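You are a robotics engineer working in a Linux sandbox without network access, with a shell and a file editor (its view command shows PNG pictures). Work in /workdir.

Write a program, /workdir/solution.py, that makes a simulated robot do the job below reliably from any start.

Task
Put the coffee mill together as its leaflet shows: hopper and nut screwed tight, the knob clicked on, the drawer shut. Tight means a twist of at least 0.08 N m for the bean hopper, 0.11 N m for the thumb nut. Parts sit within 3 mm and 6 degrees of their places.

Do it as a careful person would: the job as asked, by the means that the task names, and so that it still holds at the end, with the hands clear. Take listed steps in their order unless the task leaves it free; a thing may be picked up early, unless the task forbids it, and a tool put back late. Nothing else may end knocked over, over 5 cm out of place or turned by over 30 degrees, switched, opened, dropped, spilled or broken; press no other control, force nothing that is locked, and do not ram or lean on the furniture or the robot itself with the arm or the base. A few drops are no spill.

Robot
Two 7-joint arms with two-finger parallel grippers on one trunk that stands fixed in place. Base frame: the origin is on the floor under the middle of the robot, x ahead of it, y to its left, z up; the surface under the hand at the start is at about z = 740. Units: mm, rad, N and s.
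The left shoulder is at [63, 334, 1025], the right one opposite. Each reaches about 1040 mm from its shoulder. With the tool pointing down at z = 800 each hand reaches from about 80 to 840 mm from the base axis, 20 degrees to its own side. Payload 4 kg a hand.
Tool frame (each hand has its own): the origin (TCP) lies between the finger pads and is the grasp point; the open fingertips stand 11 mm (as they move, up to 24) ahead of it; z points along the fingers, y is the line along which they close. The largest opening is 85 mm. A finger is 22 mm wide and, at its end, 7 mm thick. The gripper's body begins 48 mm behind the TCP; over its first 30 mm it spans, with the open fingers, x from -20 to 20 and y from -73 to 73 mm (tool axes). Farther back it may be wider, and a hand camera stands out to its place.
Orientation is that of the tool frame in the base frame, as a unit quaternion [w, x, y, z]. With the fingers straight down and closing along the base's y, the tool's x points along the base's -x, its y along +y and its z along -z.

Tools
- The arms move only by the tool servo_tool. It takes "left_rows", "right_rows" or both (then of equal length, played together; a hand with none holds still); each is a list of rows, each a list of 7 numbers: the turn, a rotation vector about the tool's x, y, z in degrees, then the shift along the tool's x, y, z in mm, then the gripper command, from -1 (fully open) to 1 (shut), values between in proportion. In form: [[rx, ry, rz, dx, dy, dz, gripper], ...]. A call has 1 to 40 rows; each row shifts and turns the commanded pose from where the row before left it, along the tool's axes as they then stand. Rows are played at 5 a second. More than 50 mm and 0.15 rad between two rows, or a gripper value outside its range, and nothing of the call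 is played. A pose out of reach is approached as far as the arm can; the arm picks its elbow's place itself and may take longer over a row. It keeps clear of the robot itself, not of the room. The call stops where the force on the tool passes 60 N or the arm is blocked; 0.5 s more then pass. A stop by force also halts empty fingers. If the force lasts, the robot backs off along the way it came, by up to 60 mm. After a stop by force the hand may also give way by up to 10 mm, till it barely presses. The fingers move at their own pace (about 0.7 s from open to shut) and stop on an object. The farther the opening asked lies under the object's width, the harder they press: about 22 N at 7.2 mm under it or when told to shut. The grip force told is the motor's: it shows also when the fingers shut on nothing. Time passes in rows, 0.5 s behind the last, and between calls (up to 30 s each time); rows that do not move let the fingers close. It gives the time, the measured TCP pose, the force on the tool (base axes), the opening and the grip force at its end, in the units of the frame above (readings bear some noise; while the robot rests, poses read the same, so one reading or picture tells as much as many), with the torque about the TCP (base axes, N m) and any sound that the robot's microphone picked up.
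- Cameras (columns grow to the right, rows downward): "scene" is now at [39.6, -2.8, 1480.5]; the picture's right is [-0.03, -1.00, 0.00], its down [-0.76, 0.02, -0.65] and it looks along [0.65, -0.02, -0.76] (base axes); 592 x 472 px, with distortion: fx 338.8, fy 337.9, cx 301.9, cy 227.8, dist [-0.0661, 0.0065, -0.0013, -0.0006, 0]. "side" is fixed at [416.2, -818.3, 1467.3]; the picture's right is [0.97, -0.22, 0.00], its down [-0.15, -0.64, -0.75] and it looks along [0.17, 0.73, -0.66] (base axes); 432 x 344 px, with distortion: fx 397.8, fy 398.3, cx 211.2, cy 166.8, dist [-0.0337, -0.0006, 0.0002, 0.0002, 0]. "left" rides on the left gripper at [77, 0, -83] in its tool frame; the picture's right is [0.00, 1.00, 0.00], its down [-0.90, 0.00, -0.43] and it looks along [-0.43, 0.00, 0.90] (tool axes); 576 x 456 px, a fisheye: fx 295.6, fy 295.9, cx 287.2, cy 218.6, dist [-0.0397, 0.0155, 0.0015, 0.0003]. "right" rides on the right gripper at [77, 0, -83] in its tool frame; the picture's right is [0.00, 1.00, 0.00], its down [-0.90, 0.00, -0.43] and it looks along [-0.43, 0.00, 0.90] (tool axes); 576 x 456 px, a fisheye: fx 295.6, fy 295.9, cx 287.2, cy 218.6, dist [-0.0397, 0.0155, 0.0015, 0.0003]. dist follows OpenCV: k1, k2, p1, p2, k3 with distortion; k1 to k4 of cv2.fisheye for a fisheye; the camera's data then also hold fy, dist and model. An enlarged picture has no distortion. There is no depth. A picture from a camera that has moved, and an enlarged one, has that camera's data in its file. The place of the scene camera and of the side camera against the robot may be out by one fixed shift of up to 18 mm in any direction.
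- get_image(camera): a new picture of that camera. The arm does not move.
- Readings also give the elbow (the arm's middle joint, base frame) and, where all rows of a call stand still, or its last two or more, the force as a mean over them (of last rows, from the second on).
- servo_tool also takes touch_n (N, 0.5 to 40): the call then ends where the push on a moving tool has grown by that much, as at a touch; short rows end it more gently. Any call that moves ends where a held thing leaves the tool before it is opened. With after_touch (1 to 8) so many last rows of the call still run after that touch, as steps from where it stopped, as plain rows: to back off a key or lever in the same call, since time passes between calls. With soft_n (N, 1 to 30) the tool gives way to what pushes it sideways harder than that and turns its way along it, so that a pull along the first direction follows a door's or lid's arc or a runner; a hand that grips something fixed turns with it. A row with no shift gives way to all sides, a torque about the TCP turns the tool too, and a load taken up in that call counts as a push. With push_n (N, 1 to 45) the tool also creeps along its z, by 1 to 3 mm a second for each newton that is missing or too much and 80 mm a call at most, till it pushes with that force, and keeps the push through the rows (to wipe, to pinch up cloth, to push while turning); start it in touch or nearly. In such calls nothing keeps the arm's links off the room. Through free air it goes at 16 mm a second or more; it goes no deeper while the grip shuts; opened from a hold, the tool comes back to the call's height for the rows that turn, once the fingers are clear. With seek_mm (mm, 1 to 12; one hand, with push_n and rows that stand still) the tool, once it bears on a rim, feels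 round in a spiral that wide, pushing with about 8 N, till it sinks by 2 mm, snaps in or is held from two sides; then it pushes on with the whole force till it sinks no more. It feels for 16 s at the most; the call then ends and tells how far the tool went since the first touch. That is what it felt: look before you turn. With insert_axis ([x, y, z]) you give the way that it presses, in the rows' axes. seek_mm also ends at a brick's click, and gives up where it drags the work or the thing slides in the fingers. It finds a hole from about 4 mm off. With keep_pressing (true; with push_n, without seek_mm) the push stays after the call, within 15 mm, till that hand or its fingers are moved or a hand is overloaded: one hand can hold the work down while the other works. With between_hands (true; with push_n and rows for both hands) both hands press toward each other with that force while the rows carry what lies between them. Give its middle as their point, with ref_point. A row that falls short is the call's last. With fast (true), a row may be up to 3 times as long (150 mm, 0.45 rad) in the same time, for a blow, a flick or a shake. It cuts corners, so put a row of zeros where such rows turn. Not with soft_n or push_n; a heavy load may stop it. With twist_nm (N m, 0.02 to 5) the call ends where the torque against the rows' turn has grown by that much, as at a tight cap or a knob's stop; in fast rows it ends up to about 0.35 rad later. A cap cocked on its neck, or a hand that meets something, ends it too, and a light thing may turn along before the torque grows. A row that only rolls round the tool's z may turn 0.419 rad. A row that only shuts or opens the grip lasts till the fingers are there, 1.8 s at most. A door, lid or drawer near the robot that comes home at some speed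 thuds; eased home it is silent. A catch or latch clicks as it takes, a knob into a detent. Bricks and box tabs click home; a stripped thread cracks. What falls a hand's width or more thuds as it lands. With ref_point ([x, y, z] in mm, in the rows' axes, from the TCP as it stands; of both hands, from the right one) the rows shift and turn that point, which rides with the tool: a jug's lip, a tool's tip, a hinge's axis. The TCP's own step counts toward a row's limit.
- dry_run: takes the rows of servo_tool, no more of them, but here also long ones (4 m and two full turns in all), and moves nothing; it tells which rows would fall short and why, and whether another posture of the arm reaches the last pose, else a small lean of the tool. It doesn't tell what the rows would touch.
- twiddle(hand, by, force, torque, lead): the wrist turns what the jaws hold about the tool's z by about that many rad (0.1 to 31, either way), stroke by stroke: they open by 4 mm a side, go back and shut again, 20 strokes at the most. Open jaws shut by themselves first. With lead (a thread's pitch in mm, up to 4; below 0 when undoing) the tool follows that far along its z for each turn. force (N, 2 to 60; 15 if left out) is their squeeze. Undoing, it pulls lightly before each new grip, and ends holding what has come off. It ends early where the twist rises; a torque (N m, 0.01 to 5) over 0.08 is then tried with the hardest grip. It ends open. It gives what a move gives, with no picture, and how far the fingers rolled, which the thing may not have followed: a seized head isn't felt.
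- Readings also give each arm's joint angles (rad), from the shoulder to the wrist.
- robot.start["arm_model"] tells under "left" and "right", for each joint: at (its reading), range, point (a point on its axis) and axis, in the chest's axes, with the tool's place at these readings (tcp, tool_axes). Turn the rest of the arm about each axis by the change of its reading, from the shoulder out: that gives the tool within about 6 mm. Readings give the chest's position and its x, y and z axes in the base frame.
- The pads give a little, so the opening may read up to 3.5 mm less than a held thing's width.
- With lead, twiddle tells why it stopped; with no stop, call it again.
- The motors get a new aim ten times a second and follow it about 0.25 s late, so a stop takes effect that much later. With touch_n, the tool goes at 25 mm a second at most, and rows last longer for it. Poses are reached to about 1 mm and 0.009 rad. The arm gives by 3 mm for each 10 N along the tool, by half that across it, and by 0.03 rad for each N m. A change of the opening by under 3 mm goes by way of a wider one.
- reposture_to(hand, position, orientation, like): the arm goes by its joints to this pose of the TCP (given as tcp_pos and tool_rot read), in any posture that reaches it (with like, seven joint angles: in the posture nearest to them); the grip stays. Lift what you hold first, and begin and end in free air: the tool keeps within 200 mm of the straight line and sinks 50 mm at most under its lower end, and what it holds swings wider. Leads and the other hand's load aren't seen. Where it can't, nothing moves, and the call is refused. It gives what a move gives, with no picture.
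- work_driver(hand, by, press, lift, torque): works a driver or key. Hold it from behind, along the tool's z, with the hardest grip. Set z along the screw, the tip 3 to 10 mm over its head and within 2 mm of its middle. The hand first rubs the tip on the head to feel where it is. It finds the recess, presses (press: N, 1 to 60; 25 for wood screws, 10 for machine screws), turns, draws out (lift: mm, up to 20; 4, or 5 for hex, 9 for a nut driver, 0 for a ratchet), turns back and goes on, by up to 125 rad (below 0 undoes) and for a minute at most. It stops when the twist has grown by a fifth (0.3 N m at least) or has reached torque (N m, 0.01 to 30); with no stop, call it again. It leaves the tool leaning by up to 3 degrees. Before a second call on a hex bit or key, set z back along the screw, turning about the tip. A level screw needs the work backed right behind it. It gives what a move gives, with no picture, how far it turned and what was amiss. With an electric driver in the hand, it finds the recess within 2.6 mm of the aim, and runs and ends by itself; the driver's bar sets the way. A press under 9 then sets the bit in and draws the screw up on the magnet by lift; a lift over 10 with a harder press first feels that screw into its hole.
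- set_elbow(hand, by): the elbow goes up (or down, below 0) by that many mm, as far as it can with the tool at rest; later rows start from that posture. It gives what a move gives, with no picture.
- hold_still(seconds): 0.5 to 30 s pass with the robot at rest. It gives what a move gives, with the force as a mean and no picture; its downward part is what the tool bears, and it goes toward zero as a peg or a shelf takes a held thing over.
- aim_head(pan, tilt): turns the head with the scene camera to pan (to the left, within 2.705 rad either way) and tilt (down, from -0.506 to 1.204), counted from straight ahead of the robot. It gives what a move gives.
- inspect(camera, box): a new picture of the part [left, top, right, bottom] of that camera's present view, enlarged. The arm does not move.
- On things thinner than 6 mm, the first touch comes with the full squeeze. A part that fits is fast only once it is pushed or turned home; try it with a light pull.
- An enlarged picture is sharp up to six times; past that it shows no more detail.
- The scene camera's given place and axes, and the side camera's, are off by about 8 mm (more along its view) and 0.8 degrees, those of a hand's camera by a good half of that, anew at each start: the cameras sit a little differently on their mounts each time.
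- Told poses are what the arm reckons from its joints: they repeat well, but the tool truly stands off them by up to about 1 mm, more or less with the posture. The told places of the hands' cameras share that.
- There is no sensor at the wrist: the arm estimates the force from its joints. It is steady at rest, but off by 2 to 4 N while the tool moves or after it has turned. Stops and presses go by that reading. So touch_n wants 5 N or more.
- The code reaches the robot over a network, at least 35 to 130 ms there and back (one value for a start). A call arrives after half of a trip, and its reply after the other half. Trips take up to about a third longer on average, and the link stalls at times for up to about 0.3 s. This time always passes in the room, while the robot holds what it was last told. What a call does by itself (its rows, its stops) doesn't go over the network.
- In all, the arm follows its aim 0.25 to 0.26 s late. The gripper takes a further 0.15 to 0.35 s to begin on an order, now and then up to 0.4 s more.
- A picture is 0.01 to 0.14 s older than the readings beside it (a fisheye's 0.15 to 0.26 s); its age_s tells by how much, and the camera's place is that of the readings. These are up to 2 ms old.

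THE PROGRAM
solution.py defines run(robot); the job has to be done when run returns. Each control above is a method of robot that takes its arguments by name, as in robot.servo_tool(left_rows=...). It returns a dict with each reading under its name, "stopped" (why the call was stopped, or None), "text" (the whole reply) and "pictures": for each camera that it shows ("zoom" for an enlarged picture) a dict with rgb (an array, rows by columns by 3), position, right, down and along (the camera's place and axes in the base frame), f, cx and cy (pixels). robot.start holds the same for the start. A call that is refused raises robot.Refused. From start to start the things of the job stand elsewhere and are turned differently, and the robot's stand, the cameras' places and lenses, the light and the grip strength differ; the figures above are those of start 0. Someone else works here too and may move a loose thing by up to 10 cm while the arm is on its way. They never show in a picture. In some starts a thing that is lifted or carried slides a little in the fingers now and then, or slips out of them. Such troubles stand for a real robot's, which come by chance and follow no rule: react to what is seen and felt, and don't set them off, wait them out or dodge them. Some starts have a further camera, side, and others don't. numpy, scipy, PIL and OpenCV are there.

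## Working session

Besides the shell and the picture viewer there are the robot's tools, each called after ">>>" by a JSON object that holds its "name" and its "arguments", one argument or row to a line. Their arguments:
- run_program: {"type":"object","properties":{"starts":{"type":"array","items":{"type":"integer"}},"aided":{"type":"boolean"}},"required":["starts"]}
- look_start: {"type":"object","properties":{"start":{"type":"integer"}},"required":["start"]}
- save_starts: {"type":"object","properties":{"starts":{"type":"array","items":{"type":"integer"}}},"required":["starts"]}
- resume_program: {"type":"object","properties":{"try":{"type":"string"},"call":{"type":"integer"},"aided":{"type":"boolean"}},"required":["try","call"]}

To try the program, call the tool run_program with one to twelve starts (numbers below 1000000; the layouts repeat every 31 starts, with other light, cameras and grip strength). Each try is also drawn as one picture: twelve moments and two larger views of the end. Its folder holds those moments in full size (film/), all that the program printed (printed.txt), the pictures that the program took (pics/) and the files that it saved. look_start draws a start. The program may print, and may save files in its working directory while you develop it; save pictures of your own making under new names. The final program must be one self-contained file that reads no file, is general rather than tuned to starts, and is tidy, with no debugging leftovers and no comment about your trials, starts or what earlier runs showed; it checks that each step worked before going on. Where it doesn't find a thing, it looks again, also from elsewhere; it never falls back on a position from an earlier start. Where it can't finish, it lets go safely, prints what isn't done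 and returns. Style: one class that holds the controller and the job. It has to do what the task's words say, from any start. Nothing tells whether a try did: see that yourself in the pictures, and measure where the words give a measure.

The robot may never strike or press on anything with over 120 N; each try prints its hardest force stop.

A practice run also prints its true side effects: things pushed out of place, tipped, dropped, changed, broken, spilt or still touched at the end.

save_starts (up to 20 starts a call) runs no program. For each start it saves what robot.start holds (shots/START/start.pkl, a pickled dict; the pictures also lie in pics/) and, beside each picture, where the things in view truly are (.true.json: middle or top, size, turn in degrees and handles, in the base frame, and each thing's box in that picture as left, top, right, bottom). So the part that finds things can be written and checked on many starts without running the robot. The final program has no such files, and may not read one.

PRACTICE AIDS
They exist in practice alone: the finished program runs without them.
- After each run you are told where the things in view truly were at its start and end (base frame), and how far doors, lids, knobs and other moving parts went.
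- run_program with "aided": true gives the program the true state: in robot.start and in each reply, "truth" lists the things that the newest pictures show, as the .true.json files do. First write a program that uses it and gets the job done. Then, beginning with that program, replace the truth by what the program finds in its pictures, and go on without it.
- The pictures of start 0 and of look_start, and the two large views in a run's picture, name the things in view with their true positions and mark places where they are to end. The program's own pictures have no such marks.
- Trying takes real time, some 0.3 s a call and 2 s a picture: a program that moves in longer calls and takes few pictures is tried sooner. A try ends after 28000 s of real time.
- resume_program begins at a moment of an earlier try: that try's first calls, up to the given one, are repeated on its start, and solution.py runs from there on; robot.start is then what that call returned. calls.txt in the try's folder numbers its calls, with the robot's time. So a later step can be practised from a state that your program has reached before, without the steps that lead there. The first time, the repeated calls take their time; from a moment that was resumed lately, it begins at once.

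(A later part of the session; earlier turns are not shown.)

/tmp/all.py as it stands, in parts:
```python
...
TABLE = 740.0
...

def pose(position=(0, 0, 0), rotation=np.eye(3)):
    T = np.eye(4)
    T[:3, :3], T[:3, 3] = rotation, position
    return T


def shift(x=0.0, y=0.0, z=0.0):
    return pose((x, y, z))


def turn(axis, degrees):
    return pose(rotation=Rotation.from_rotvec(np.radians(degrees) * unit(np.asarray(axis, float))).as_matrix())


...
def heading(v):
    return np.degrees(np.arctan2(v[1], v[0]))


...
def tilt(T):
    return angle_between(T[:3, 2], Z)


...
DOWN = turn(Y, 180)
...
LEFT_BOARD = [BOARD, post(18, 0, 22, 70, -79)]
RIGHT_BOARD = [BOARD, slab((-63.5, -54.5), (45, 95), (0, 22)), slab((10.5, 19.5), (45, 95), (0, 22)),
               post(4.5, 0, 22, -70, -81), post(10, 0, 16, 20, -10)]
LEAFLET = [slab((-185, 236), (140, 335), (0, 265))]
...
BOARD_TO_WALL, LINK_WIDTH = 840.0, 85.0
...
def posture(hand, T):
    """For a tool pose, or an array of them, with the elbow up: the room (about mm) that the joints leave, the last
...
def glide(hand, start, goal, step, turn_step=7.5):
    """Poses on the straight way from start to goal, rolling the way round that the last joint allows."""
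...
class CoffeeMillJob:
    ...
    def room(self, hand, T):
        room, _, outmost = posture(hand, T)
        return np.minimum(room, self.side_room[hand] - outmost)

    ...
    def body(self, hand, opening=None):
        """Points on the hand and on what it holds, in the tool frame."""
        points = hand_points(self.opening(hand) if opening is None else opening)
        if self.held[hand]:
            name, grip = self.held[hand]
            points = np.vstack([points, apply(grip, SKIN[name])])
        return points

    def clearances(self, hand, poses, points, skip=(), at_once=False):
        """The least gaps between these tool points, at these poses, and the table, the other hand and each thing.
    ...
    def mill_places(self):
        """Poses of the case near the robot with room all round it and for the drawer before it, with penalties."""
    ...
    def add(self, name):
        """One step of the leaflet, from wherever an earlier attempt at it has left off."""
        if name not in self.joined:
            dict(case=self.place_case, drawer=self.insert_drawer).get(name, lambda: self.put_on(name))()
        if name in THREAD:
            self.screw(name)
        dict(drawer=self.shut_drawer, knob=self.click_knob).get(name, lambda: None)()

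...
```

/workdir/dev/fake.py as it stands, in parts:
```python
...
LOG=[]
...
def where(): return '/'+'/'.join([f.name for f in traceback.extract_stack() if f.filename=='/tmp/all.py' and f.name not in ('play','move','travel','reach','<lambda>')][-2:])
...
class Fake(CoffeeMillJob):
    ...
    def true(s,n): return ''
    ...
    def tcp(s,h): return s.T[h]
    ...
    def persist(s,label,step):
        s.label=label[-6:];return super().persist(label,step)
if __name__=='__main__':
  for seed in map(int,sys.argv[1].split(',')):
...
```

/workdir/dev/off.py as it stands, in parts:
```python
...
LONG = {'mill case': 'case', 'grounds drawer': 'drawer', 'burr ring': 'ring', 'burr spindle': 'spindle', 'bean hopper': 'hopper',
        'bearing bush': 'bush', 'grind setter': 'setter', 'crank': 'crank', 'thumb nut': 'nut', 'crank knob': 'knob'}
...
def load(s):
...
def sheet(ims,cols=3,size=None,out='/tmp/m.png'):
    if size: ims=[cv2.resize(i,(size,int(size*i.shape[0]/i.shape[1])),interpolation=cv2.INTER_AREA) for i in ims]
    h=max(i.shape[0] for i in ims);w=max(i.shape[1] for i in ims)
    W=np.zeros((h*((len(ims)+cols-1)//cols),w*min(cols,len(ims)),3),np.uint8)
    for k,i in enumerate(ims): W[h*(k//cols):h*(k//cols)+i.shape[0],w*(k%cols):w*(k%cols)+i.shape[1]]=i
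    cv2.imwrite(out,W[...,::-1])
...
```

View /tmp/m.png

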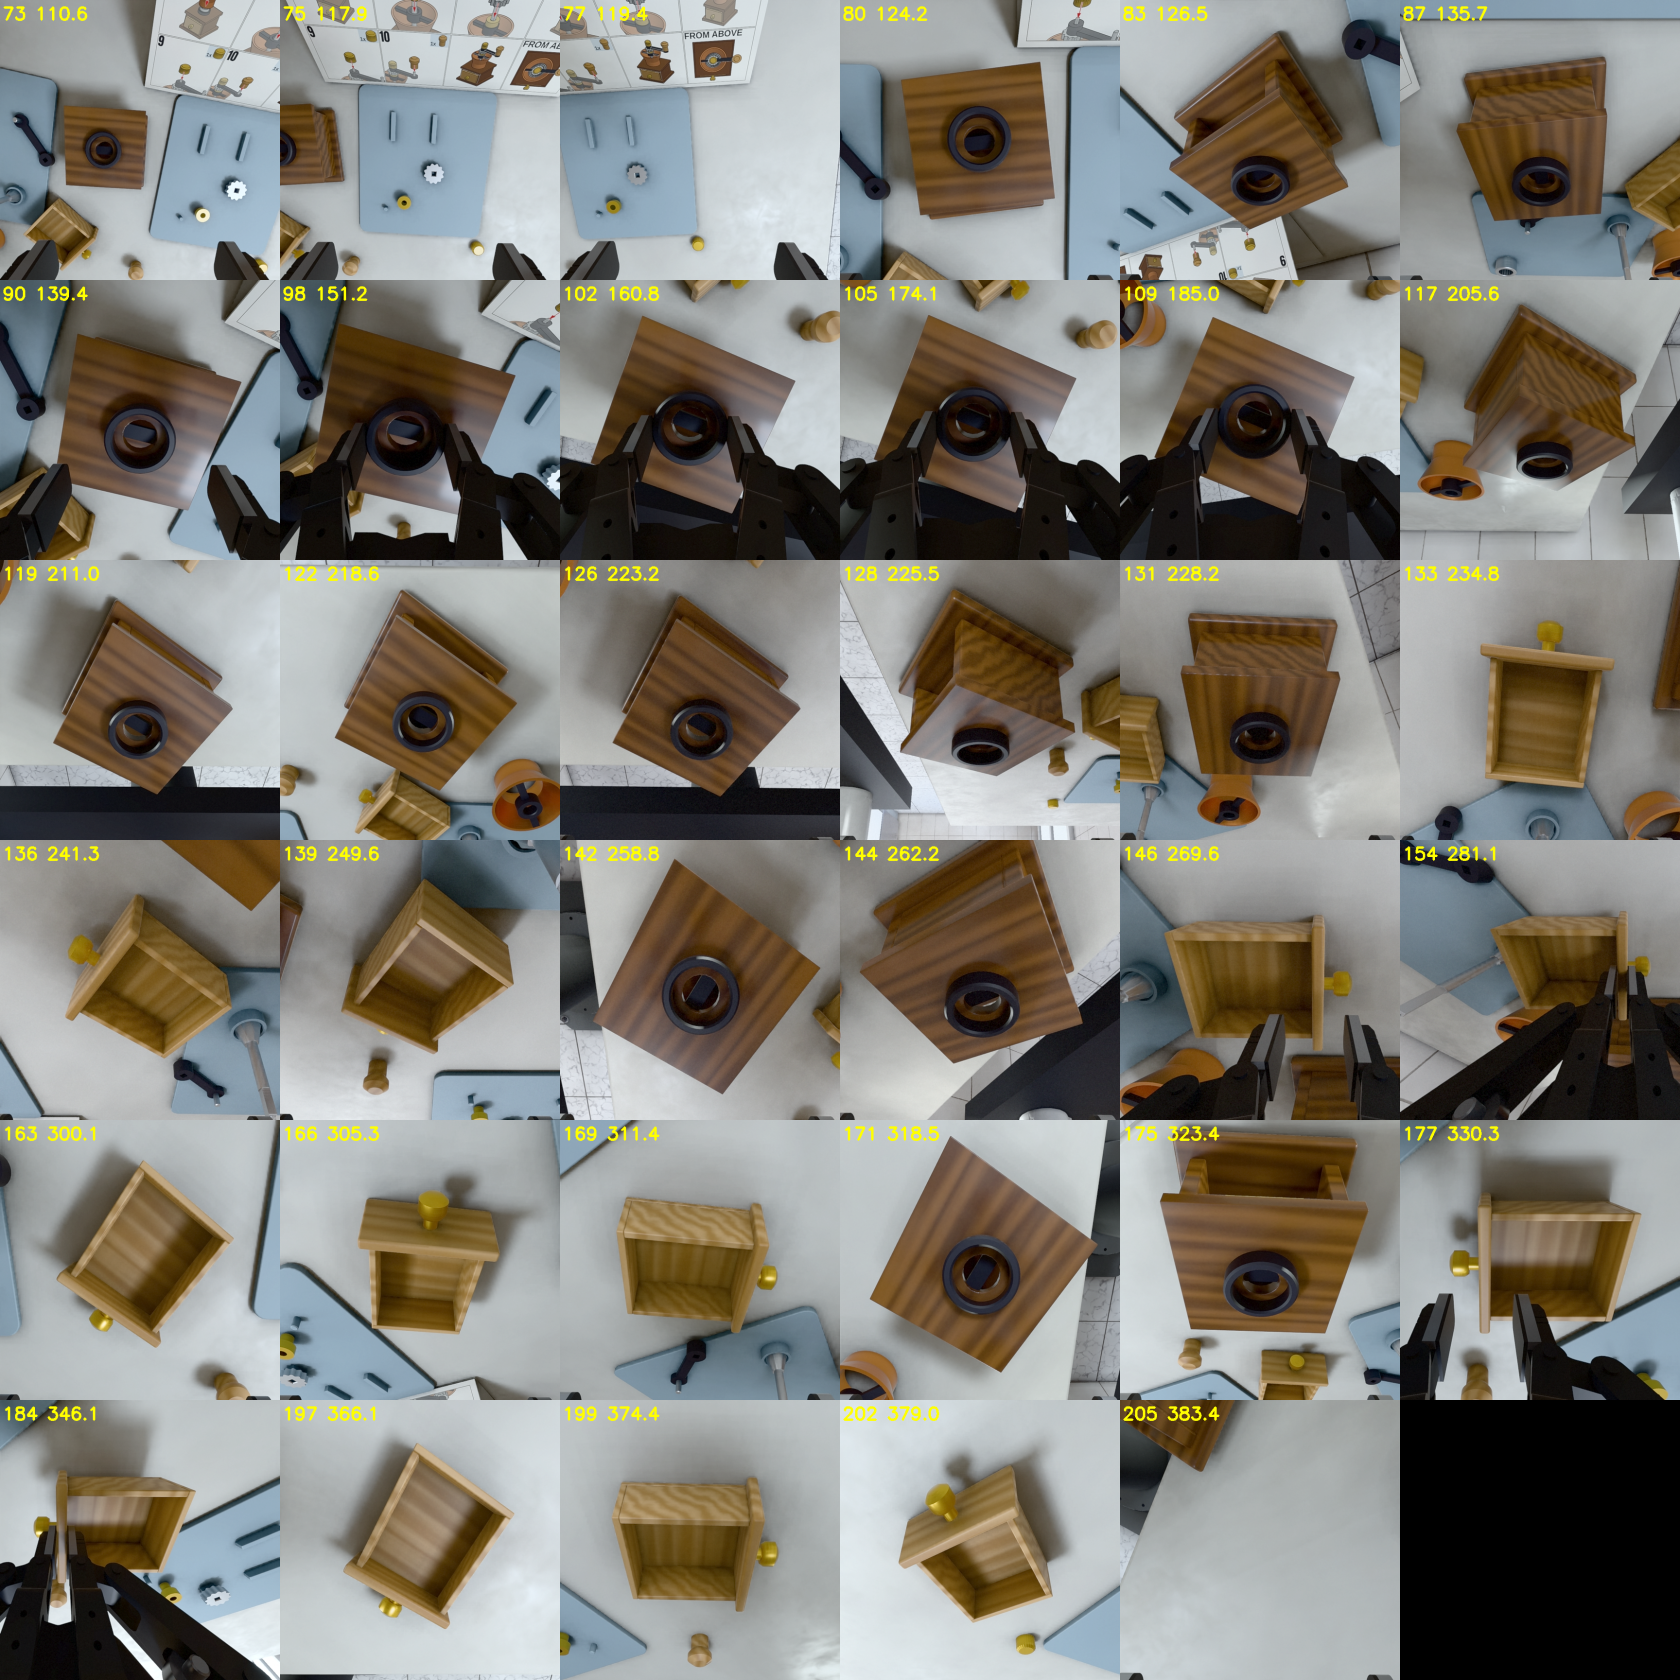

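```bash
cd /workdir; export OMP_NUM_THREADS=1 OPENBLAS_NUM_THREADS=1; sed -n 184,197p runs/025_start23/calls.txt | tr '\n' ';'; cat > /tmp/v.py <<'E'
exec(open('dev/off.py').read())
L=pickle.load(open('dev/layouts.pkl','rb'))
print(list(L)); T,fx,sr=L[9]; print({k:(t['centre'],t['yaw']) for k,t in T.items() if 'board' in k}); print([(f[0][:3,3],heading(f[0][:3,0])) for f in fx],sr)
for s in range(20,31):
    D={}
    for f in glob.glob(f'shots/{s}/pics/*.true.json'):
        J=json.load(open(f)); J=J if isinstance(J,list) else J.get('things',J)
        for t in J:
            if 'leaf' not in t['name']: D[LONG.get(t['name'],'board%d'%t['centre'][1])]=t
    B=sorted([t for k,t in D.items() if 'board' in k],key=lambda t:t['centre'][1])
    print(s,len(D),[(b['centre'],b['yaw']) for b in B],{k:t['tilt'] for k,t in D.items() if t['tilt']>20})
    if len(B)==2:
        r,l=[shift(*b['centre'][:2],TABLE)@turn(Z,b['yaw']) for b in B]
        L[s]=D,[(r,RIGHT_BOARD),(l,LEFT_BOARD),(r,LEAFLET)],dict(left=max(420,r[1,3]+BOARD_TO_WALL-LINK_WIDTH),right=650.)
pickle.dump(L,open('dev/layouts.pkl','wb'))
E
python3 /tmp/v.py; (timeout 200 python3 dev/fake.py 24,28 > /tmp/f9.txt 2>&1 &) ; timeout 200 python3 dev/fake.py 23,29,20 ; cat /tmp/f9.txt
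```

```text
184 346.1 s inspect;185 347.5 s servo_tool;186 347.5 s inspect;187 348.9 s servo_tool;188 348.9 s inspect;189 353.3 s servo_tool;190 353.4 s inspect;191 356.3 s servo_tool;192 356.4 s inspect;193 359.9 s servo_tool;194 361.6 s servo_tool;195 361.6 s inspect;196 366.0 s servo_tool;197 366.1 s inspect;[0, 1, 2, 3, 4, 5, 6, 7, 8, 9, 10, 11, 12, 13, 14, 15, 16, 17, 18, 19]
{'board-245': ([639.0, -245.0, 751.0], -90.0), 'board239': ([668.0, 239.0, 751.0], -82.0)}
[(array([ 639.01, -244.31,  740.54]), np.float64(-90.11871971125541)), (array([665.08, 239.06, 740.05]), np.float64(-82.3909235429467)), (array([ 639.01, -244.31,  740.54]), np.float64(-90.11871971125541))] {'left': np.float64(510.69002822057735), 'right': 650.0}
20 12 [([692.0, -360.0, 751.0], -91.0), ([702.0, 135.0, 751.0], -90.0)] {'ring': 24}
21 12 [([649.0, -203.0, 751.0], -90.0), ([634.0, 252.0, 751.0], -90.0)] {}
22 12 [([628.0, -357.0, 751.0], -89.0), ([647.0, 99.0, 751.0], -91.0)] {}
23 12 [([692.0, -259.0, 751.0], -90.0), ([673.0, 208.0, 751.0], -91.0)] {}
24 12 [([635.0, -236.0, 751.0], -89.0), ([638.0, 198.0, 751.0], -88.0)] {'nut': 28, 'knob': 81}
25 12 [([674.0, -265.0, 751.0], -95.0), ([650.0, 231.0, 751.0], -96.0)] {}
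26 12 [([622.0, -351.0, 751.0], -89.0), ([662.0, 139.0, 751.0], -89.0)] {}
27 12 [([639.0, -245.0, 751.0], -90.0), ([631.0, 245.0, 751.0], -95.0)] {}
28 12 [([648.0, -261.0, 751.0], -90.0), ([627.0, 235.0, 751.0], -78.0)] {}
29 12 [([639.0, -295.0, 751.0], -90.0), ([645.0, 175.0, 751.0], -91.0)] {}
30 11 [([688.0, -158.0, 751.0], -90.0)] {}
The coffee mill is put together.
23 20s sim 827 case R, drawer L, ring L, spindle L, hopper L, bush R, setter R, crank L, nut R, knob R, ['  fork right 30.0'] {}
The coffee mill is put together.
29 20s sim 870 case R, drawer L staged, drawer L, ring L, spindle L, hopper L, bush R, setter R, crank R, nut R, knob R, ['  fork right 30.0'] {}
fit the drawer: the drawer cannot be put in place as it is held
The coffee mill is put together.
20 20s sim 899 case R, drawer L, drawer R, ring L, spindle L, hopper L, bush R, setter R, crank R, nut R, knob R, ['  fork left 27.0'] {}
The coffee mill is put together.
24 36s sim 856 case R, drawer L, ring L, spindle R, hopper L, bush R, setter R, crank R, nut R, knob R, ['  fork right 20.355375400619117'] {('gap', 'left', 'hopper/put_on/bring_over'): -21, ('room', 'left', 'hopper/measure/watch'): -15, ('room', 'left', 'hopper/measure_mill/watch'): -28}
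The coffee mill is put together.
28 22s sim 859 case R, drawer L, ring L, spindle L, hopper L, bush R, setter R, crank R, nut R, knob R, ['  fork right 28.885753803987242'] {}
```

View /workdir/runs/025_start23/film/05_289s.png

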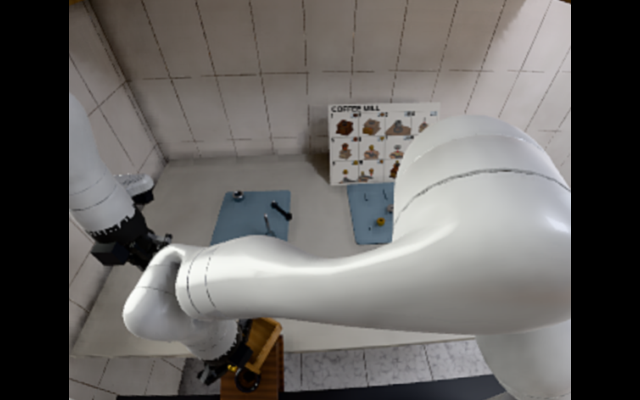

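```bash
cd /workdir; export OMP_NUM_THREADS=1 OPENBLAS_NUM_THREADS=1; cat > /tmp/r23.py <<'E'
src=open('dev/fake.py').read(); exec(src[:src.index("if __name__")])
class F(Fake):
    def route(s,hand,goal,step=40.):
        P=super().route(hand,goal,step)
        if s.held[hand]:
            fine=[T for a,b in zip([s.tcp(hand)]+P,P) for T in glide(hand,a,b,10)]
            g=np.array([s.clearances(hand,[T],s.body(hand),at_once=True) for T in fine]); r=s.room(hand,np.array(fine))
            print(' route',hand,s.tcp(hand)[:3,3],'->',goal[:3,3],'lean',round(tilt(goal@DOWN)),'top',round(max(T[2,3] for T in P)),'gap',g.min().round(),'other',g[:,1].min().round(),'room',r.min().round(),'roll',posture(hand,np.array([fine[0],fine[-1]]))[1])
        return P
for yaw,x,y in ((-122,355,60),(-120,360,62),(-125,352,58)):
    LOG.clear();J=F(23);J.places['case']=shift(x,y,740)@turn(Z,yaw);J.joined=['case'];J.label='x'
    J.persist('drawer',lambda:J.add('drawer'));print([l for l in LOG if l.startswith('plan')],J.low)
J=F(23)
for T,p in J.mill_places(): print(T[:3,3],heading(T[:3,0]),round(p,1))
E
python3 /tmp/r23.py; python3 /tmp/v.py >/dev/null; ls runs/025_start23/pics | grep -v zoom | head -20
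```

```text
drawer: the drawer cannot be put in place as it is held
 route left [506.77  -2.98 864.62] -> [570.63  -8.66 829.52] lean 0 top 862 gap 25.0 other 146.0 room 105.0 roll [ 1.27 92.45]
 route right [570.63  -8.66 834.52] -> [212.27 149.19 825.02] lean 0 top 900 gap -5.0 other -5.0 room 42.0 roll [ 21.82 -14.37]
['plan drawer left direct 18', 'plan drawer right direct 68'] []
drawer: the drawer cannot be put in place as it is held
 route left [508.6   -4.3  864.49] -> [533.66 421.55 829.38] lean 7 top 980 gap 25.0 other 136.0 room 58.0 roll [-5.19 95.34]
drawer: the drawer cannot be put in place as it is held
 route left [533.9  423.79 864.52] -> [540.63 441.34 829.52] lean 0 top 856 gap 25.0 other 591.0 room 55.0 roll [-64.84 -40.96]
drawer: the drawer cannot be put in place as it is held
 route left [540.63 441.34 864.52] -> [540.63 441.34 829.52] lean 0 top 830 gap 25.0 other 605.0 room 55.0 roll [-40.96 -40.96]
drawer: the drawer cannot be put in place as it is held
 route left [540.63 441.34 864.52] -> [540.63 441.34 829.52] lean 0 top 830 gap 25.0 other 605.0 room 55.0 roll [-40.96 -40.96]
drawer: the drawer cannot be put in place as it is held
 route left [540.63 441.34 864.52] -> [540.63 441.34 829.52] lean 0 top 830 gap 25.0 other 605.0 room 55.0 roll [-40.96 -40.96]
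drawer: the drawer cannot be put in place as it is held
 route left [540.63 441.34 864.52] -> [540.63 441.34 829.52] lean 0 top 830 gap 25.0 other 605.0 room 55.0 roll [-40.96 -40.96]
drawer: the drawer cannot be put in place as it is held
 route left [540.63 441.34 864.52] -> [540.63 441.34 829.52] lean 0 top 830 gap 25.0 other 605.0 room 55.0 roll [-40.96 -40.96]
drawer: the drawer cannot be put in place as it is held
 route left [540.63 441.34 864.52] -> [540.63 441.34 829.52] lean 0 top 830 gap 25.0 other 605.0 room 55.0 roll [-40.96 -40.96]
['plan drawer left direct 18', 'plan drawer left direct 60', 'plan drawer left direct 98', 'plan drawer left direct 135', 'plan drawer left direct 172', 'plan drawer left direct 209', 'plan drawer left direct 246', 'plan drawer left direct 283'] []
drawer: the drawer cannot be put in place as it is held
 route left [506.77  -2.98 864.62] -> [570.63  -8.66 829.52] lean 0 top 862 gap 25.0 other 146.0 room 105.0 roll [ 1.27 92.45]
 route right [570.63  -8.66 834.52] -> [214.14 154.53 825.02] lean 0 top 900 gap -11.0 other -11.0 room 44.0 roll [ 21.82 -17.35]
['plan drawer left direct 18', 'plan drawer right direct 69'] []
[360.   0. 740.] -89.99999999999999 11.4
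[360.  20. 740.] -89.99999999999999 12.1
[360. -20. 740.] -89.99999999999999 12.1
[360. -20. 740.] -65.0 12.7
[360.  40. 740.] -89.99999999999999 12.9
[360.  60. 740.] -89.99999999999999 13.7
[360. -40. 740.] -89.99999999999999 14.0
[360.   0. 740.] -65.0 14.7
[360.  60. 740.] -115.0 14.9
[360. -60. 740.] -89.99999999999999 15.6
[360. -40. 740.] -65.0 15.6
[360.  80. 740.] -115.0 15.7
000_left.json
000_left.png
000_right.json
000_right.png
000_scene.json
000_scene.png
000_side.json
000_side.png
```

```bash
cd /workdir; export OMP_NUM_THREADS=1 OPENBLAS_NUM_THREADS=1; cat > /tmp/r29.py <<'E'
src=open('dev/fake.py').read(); exec(src[:src.index("if __name__")])
class F(Fake):
    def mill_places(s): return [(shift(363,-60,740)@turn(Z,-115),0)]
    def route(s,hand,goal,step=40.):
        P=super().route(hand,goal,step)
        if 'nut' in s.label:
            fine=[T for a,b in zip([s.tcp(hand)]+P,P) for T in glide(hand,a,b,10)]
            g=np.array([s.clearances(hand,[T],s.body(hand),at_once=True) for T in fine]); r=s.room(hand,np.array(fine))
            print(' route',where(),hand,s.tcp(hand)[:3,3],'->',goal[:3,3],'z',goal[:3,2],'top',round(max(T[2,3] for T in P)),'gap',g.min().round(),'other',g[:,1].min().round(),'room',r.min().round(),'roll',posture(hand,np.array([fine[0],fine[-1]]))[1])
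        return P
LOG.clear();J=F(29);J.run();print([l for l in LOG if l.startswith('plan') or 'fork' in l],J.low)
E
python3 /tmp/r29.py | cut -c1-230 | tail -32; cat > /tmp/v2.py <<'E'
exec(open('dev/off.py').read())
run,lo,hi=sys.argv[1],int(sys.argv[2]),int(sys.argv[3])
ims=[]
for f in sorted(glob.glob(f'runs/{run}/pics/*_zoom.json')):
    n=int(os.path.basename(f)[:3])
    if lo<=n<=hi:
        d=json.load(open(f)); print(n,d['position'],d['along'])
        im=cv2.imread(f[:-4]+'png')[...,::-1].copy(); im=(255*(im/255.)**.7).astype(np.uint8); cv2.putText(im,f'{n}',(5,40),0,1.2,(255,255,0),3); ims.append(im)
sheet(ims,6,280)
E
awk '$1>520 && $1<660' runs/025_start29/calls.txt | awk '{printf "%s:%s:%s ", $1,$2,substr($4,1,3)}'
```

```text
 route /locate/watch right [ 403.02  -97.69 1063.46] -> [ 443.42 -136.86  835.05] z [-0.29  0.17 -0.94] top 1031 gap 20.0 other 232.0 room 18.0 roll [-27.12 -36.66]
 route /locate/watch right [ 443.42 -136.86  835.05] -> [473.19 -54.39 919.35] z [-0.17 -0.29 -0.94] top 919 gap 27.0 other 154.0 room 80.0 roll [-37.02  20.38]
 route /locate/watch right [473.19 -54.39 919.35] -> [ 386.81 -203.61  919.35] z [ 0.17  0.29 -0.94] top 980 gap 36.0 other 153.0 room 42.0 roll [  20.51 -105.34]
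 route /measure_mill/watch right [ 386.81 -203.61  919.35] -> [362.9  -28.13 958.19] z [-0.   -0.04 -1.  ] top 980 gap 36.0 other 172.0 room 25.0 roll [-106.75 -137.06]
 route /measure_mill/watch right [362.9  -28.13 958.19] -> [339.84 -19.68 954.27] z [ 0.23 -0.4  -0.89] top 980 gap 38.0 other 76.0 room 26.0 roll [-137.01   46.85]
 route /measure/watch right [339.84 -19.68 954.27] -> [364.94 -63.17 981.45] z [ 0.17 -0.29 -0.94] top 981 gap 44.0 other 86.0 room 106.0 roll [48.5  58.29]
 route /measure/watch right [364.94 -63.17 981.45] -> [359.83 -61.94 981.45] z [-0.29 -0.17 -0.94] top 981 gap 41.0 other 136.0 room 79.0 roll [53.61 -8.74]
 route /fetch/pick right [359.83 -61.94 981.45] -> [ 430.   -129.    810.53] z [-0.  0. -1.] top 1020 gap -4.0 other 176.0 room 48.0 roll [ -8.82 -64.51]
 route /put_on/bring_over right [ 430.   -129.    795.53] -> [363.   -60.   981.53] z [-0. -0. -1.] top 1020 gap -3.0 other 186.0 room 46.0 roll [-64.51  -6.7 ]
 route /measure/watch right [ 363.    -60.   1004.83] -> [ 356.46  -63.89 1024.55] z [-0.35 -0.2  -0.91] top 1025 gap 34.0 other 169.0 room 44.0 roll [-6.8  -8.89]
 route /measure/watch right [ 356.46  -63.89 1024.55] -> [ 366.89  -66.54 1024.55] z [ 0.2  -0.35 -0.91] top 1025 gap 63.0 other 129.0 room 48.0 roll [-3.21 57.62]
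 route /measure_mill/watch right [ 366.89  -66.54 1024.55] -> [379.02 -87.55 958.19] z [-0.02  0.04 -1.  ] top 1008 gap 33.0 other 140.0 room 107.0 roll [59.9 86.2]
 route /measure_mill/watch right [379.02 -87.55 958.19] -> [ 386.16 -100.32  954.27] z [-0.23  0.4  -0.89] top 1020 gap 32.0 other 192.0 room 118.0 roll [ 86.12 -59.46]
 route /find_crank/watch right [ 386.16 -100.32  954.27] -> [ 350.62  -38.75 1102.56] z [ 0.02 -0.04 -1.  ] top 1103 gap 37.0 other 184.0 room 82.0 roll [ -62.17 -107.04]
 route /find_crank/watch right [ 350.62  -38.75 1102.56] -> [ 363.1   -34.7  1102.47] z [-0.   -0.22 -0.98] top 1103 gap 99.0 other 114.0 room 49.0 roll [-100.07   40.33]
 route /measure_mill/watch right [ 363.1   -34.7  1102.47] -> [ 330. -300. 1040.] z [-0.  0. -1.] top 1098 gap 99.0 other 121.0 room 52.0 roll [38.49 -6.34]
 route /measure_mill/watch left [ 330.  300. 1040.] -> [330.63 -60.1  957.37] z [ 0.04 -0.   -1.  ] top 1034 gap 24.0 other 76.0 room 126.0 roll [ -8.23 -57.32]
 route /measure_mill/watch left [330.63 -60.1  957.37] -> [323.52 -37.09 953.81] z [ 0.4  -0.23 -0.88] top 1020 gap 34.0 other 54.0 room 27.0 roll [-57.27 118.59]
 route /measure/watch left [323.52 -37.09 953.81] -> [ 366.64  -61.99 1007.13] z [ 0.29 -0.17 -0.94] top 1007 gap 34.0 other 82.0 room 8.0 roll [123.88 146.03]
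 route /measure/watch left [ 366.64  -61.99 1007.13] -> [ 361.01  -63.64 1007.13] z [-0.17 -0.29 -0.94] top 1007 gap 38.0 other 59.0 room 20.0 roll [139.94 -92.96]
 route /screw/steady_crank left [ 361.01  -63.64 1007.13] -> [ 330.  300. 1040.] z [-0.  0. -1.] top 1040 gap 48.0 other 113.0 room 118.0 roll [-91.14  -6.34]
 route /screw/steady_crank right [ 330. -300. 1040.] -> [ 406.76 -180.22  960.9 ] z [-0.3   0.81 -0.5 ] top 1034 gap 55.0 other 373.0 room 88.0 roll [ -6.69 -31.75]
 route /add/screw left [ 330.  300. 1040.] -> [ 363.    -60.   1015.83] z [-0.  0. -1.] top 1038 gap 40.0 other 40.0 room 114.0 roll [ -9.07 -87.16]
 route /add/screw left [ 363.    -60.   1042.65] -> [ 330.  300. 1040.] z [-0.  0. -1.] top 1042 gap 68.0 other 68.0 room 102.0 roll [-85.71  -6.34]
 route /measure_mill/watch right [ 408.24 -184.29  963.4 ] -> [ 330. -300. 1040.] z [-0.  0. -1.] top 1040 gap 37.0 other 381.0 room 89.0 roll [-30.51  -6.34]
 route /measure_mill/watch left [ 330.  300. 1040.] -> [441.63 -60.1  989.81] z [-0.45  0.   -0.89] top 1035 gap 50.0 other 81.0 room 15.0 roll [ -8.   -39.32]
 route /measure_mill/watch left [441.63 -60.1  989.81] -> [289.25 -17.54 939.08] z [ 0.29 -0.17 -0.94] top 989 gap 32.0 other 78.0 room 28.0 roll [-36.73 -50.23]
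 route /measure/watch left [289.25 -17.54 939.08] -> [ 359.36  -58.01 1000.93] z [-0.29  0.17 -0.94] top 1001 gap 40.0 other 56.0 room 44.0 roll [-42.73 -18.53]
 route /measure/watch left [ 359.36  -58.01 1000.93] -> [ 361.01  -63.64 1000.93] z [-0.17 -0.29 -0.94] top 1001 gap 49.0 other 63.0 room 52.0 roll [-24.71 -92.56]
The coffee mill is put together.
['plan case right direct 18', 'plan drawer left staged 88', 'plan drawer left direct 121', 'plan ring left direct 192', 'plan spindle left direct 245', 'plan hopper left direct 301', 'plan bush right direct 413', 'plan setter righ
521:1055.5:ser 522:1055.6:ins 523:1059.4:ser 524:1059.5:ins 525:1063.1:ser 526:1063.2:ins 527:1071.6:ser 528:1071.6:ins 529:1078.1:ser 530:1078.2:ins 531:1080.1:ser 532:1080.2:ins 533:1083.7:ser 534:1083.8:ins 535:1086.4:ser 536:1087.4:ser 537:1088.5:ser 538:1088.6:ins 539:1089.8:ser 540:1091.8:ser 541:1093.1:ser 542:1094.1:ser 543:1095.2:ser 544:1096.2:ser 545:1096.2:ins 546:1100.0:ser 547:1101.0:ser 548:1101.0:ins 549:1101.4:ins 550:1103.0:ser 551:1104.9:ser 552:1106.5:ser 553:1107.6:ser 554:1109.5:ser 555:1109.5:ins 556:1113.1:ser 557:1113.2:ins 558:1115.2:ser 559:1115.2:ins 560:1120.9:ser 561:1121.0:ins 562:1123.5:ser 563:1123.5:ins 564:1130.3:ser 565:1130.4:ins 566:1134.4:ser 567:1137.4:ser 568:1137.5:ins 569:1144.8:ser 570:1144.8:ins 571:1146.8:ser 572:1146.9:ins 573:1153.8:ser 574:1155.8:ser 575:1155.9:ins 576:1159.4:ser 577:1163.1:ser 578:1165.5:ser 579:1169.1:ser 580:1172.0:ser 581:1181.2:twi 582:1186.4:ser 583:1195.3:twi 584:1200.4:ser 585:1209.5:twi 586:1214.7:ser 587:1223.8:twi 588:1229.0:ser 589:1237.9:twi 590:1243.1:ser 591:1252.2:twi 592:1257.4:ser 593:1266.6:twi 594:1271.8:ser 595:1280.6:twi 596:1285.8:ser 597:1295.0:twi 598:1300.1:ser 599:1309.3:twi 600:1314.5:ser 601:1323.7:twi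 602:1328.8:ser 603:1338.3:twi 604:1343.5:ser 605:1352.4:twi 606:1357.6:ser 607:1367.0:twi 608:1372.1:ser 609:1390.1:twi 610:1393.6:ser 611:1405.9:twi 612:1407.0:ser 613:1408.2:ser 614:1409.3:ser 615:1412.6:ser 616:1414.2:ser 617:1415.7:ser 618:1419.4:ser 619:1423.2:ser 620:1423.2:ins 621:1426.1:ser 622:1426.1:ins 623:1430.5:ser 624:1430.5:ins 625:1434.1:ser 626:1434.2:ins 627:1437.0:ser 628:1439.4:ser 629:1439.4:ins 630:1442.0:ser 631:1442.0:ins 632:1444.6:ser 633:1444.6:ins 634:1449.8:ser 635:1449.8:ins 636:1453.7:ser 637:1455.8:ser 638:1457.0:ser 639:1460.4:ser 640:1461.5:ser 641:1462.7:ser 642:1465.4:ser 643:1465.4:ins 644:1468.0:ser 645:1468.1:ins 646:1470.4:ser 647:1470.5:ins 648:1475.6:ser 649:1475.7:ins 650:1480.0:ser 651:1480.1:ins 652:1486.8:ser 653:1486.8:ins 654:1490.4:ser 655:1490.4:ins 656:1495.3:ser 657:1495.4:ins 658:1502.6:ser 659:1503.8:ser 
```

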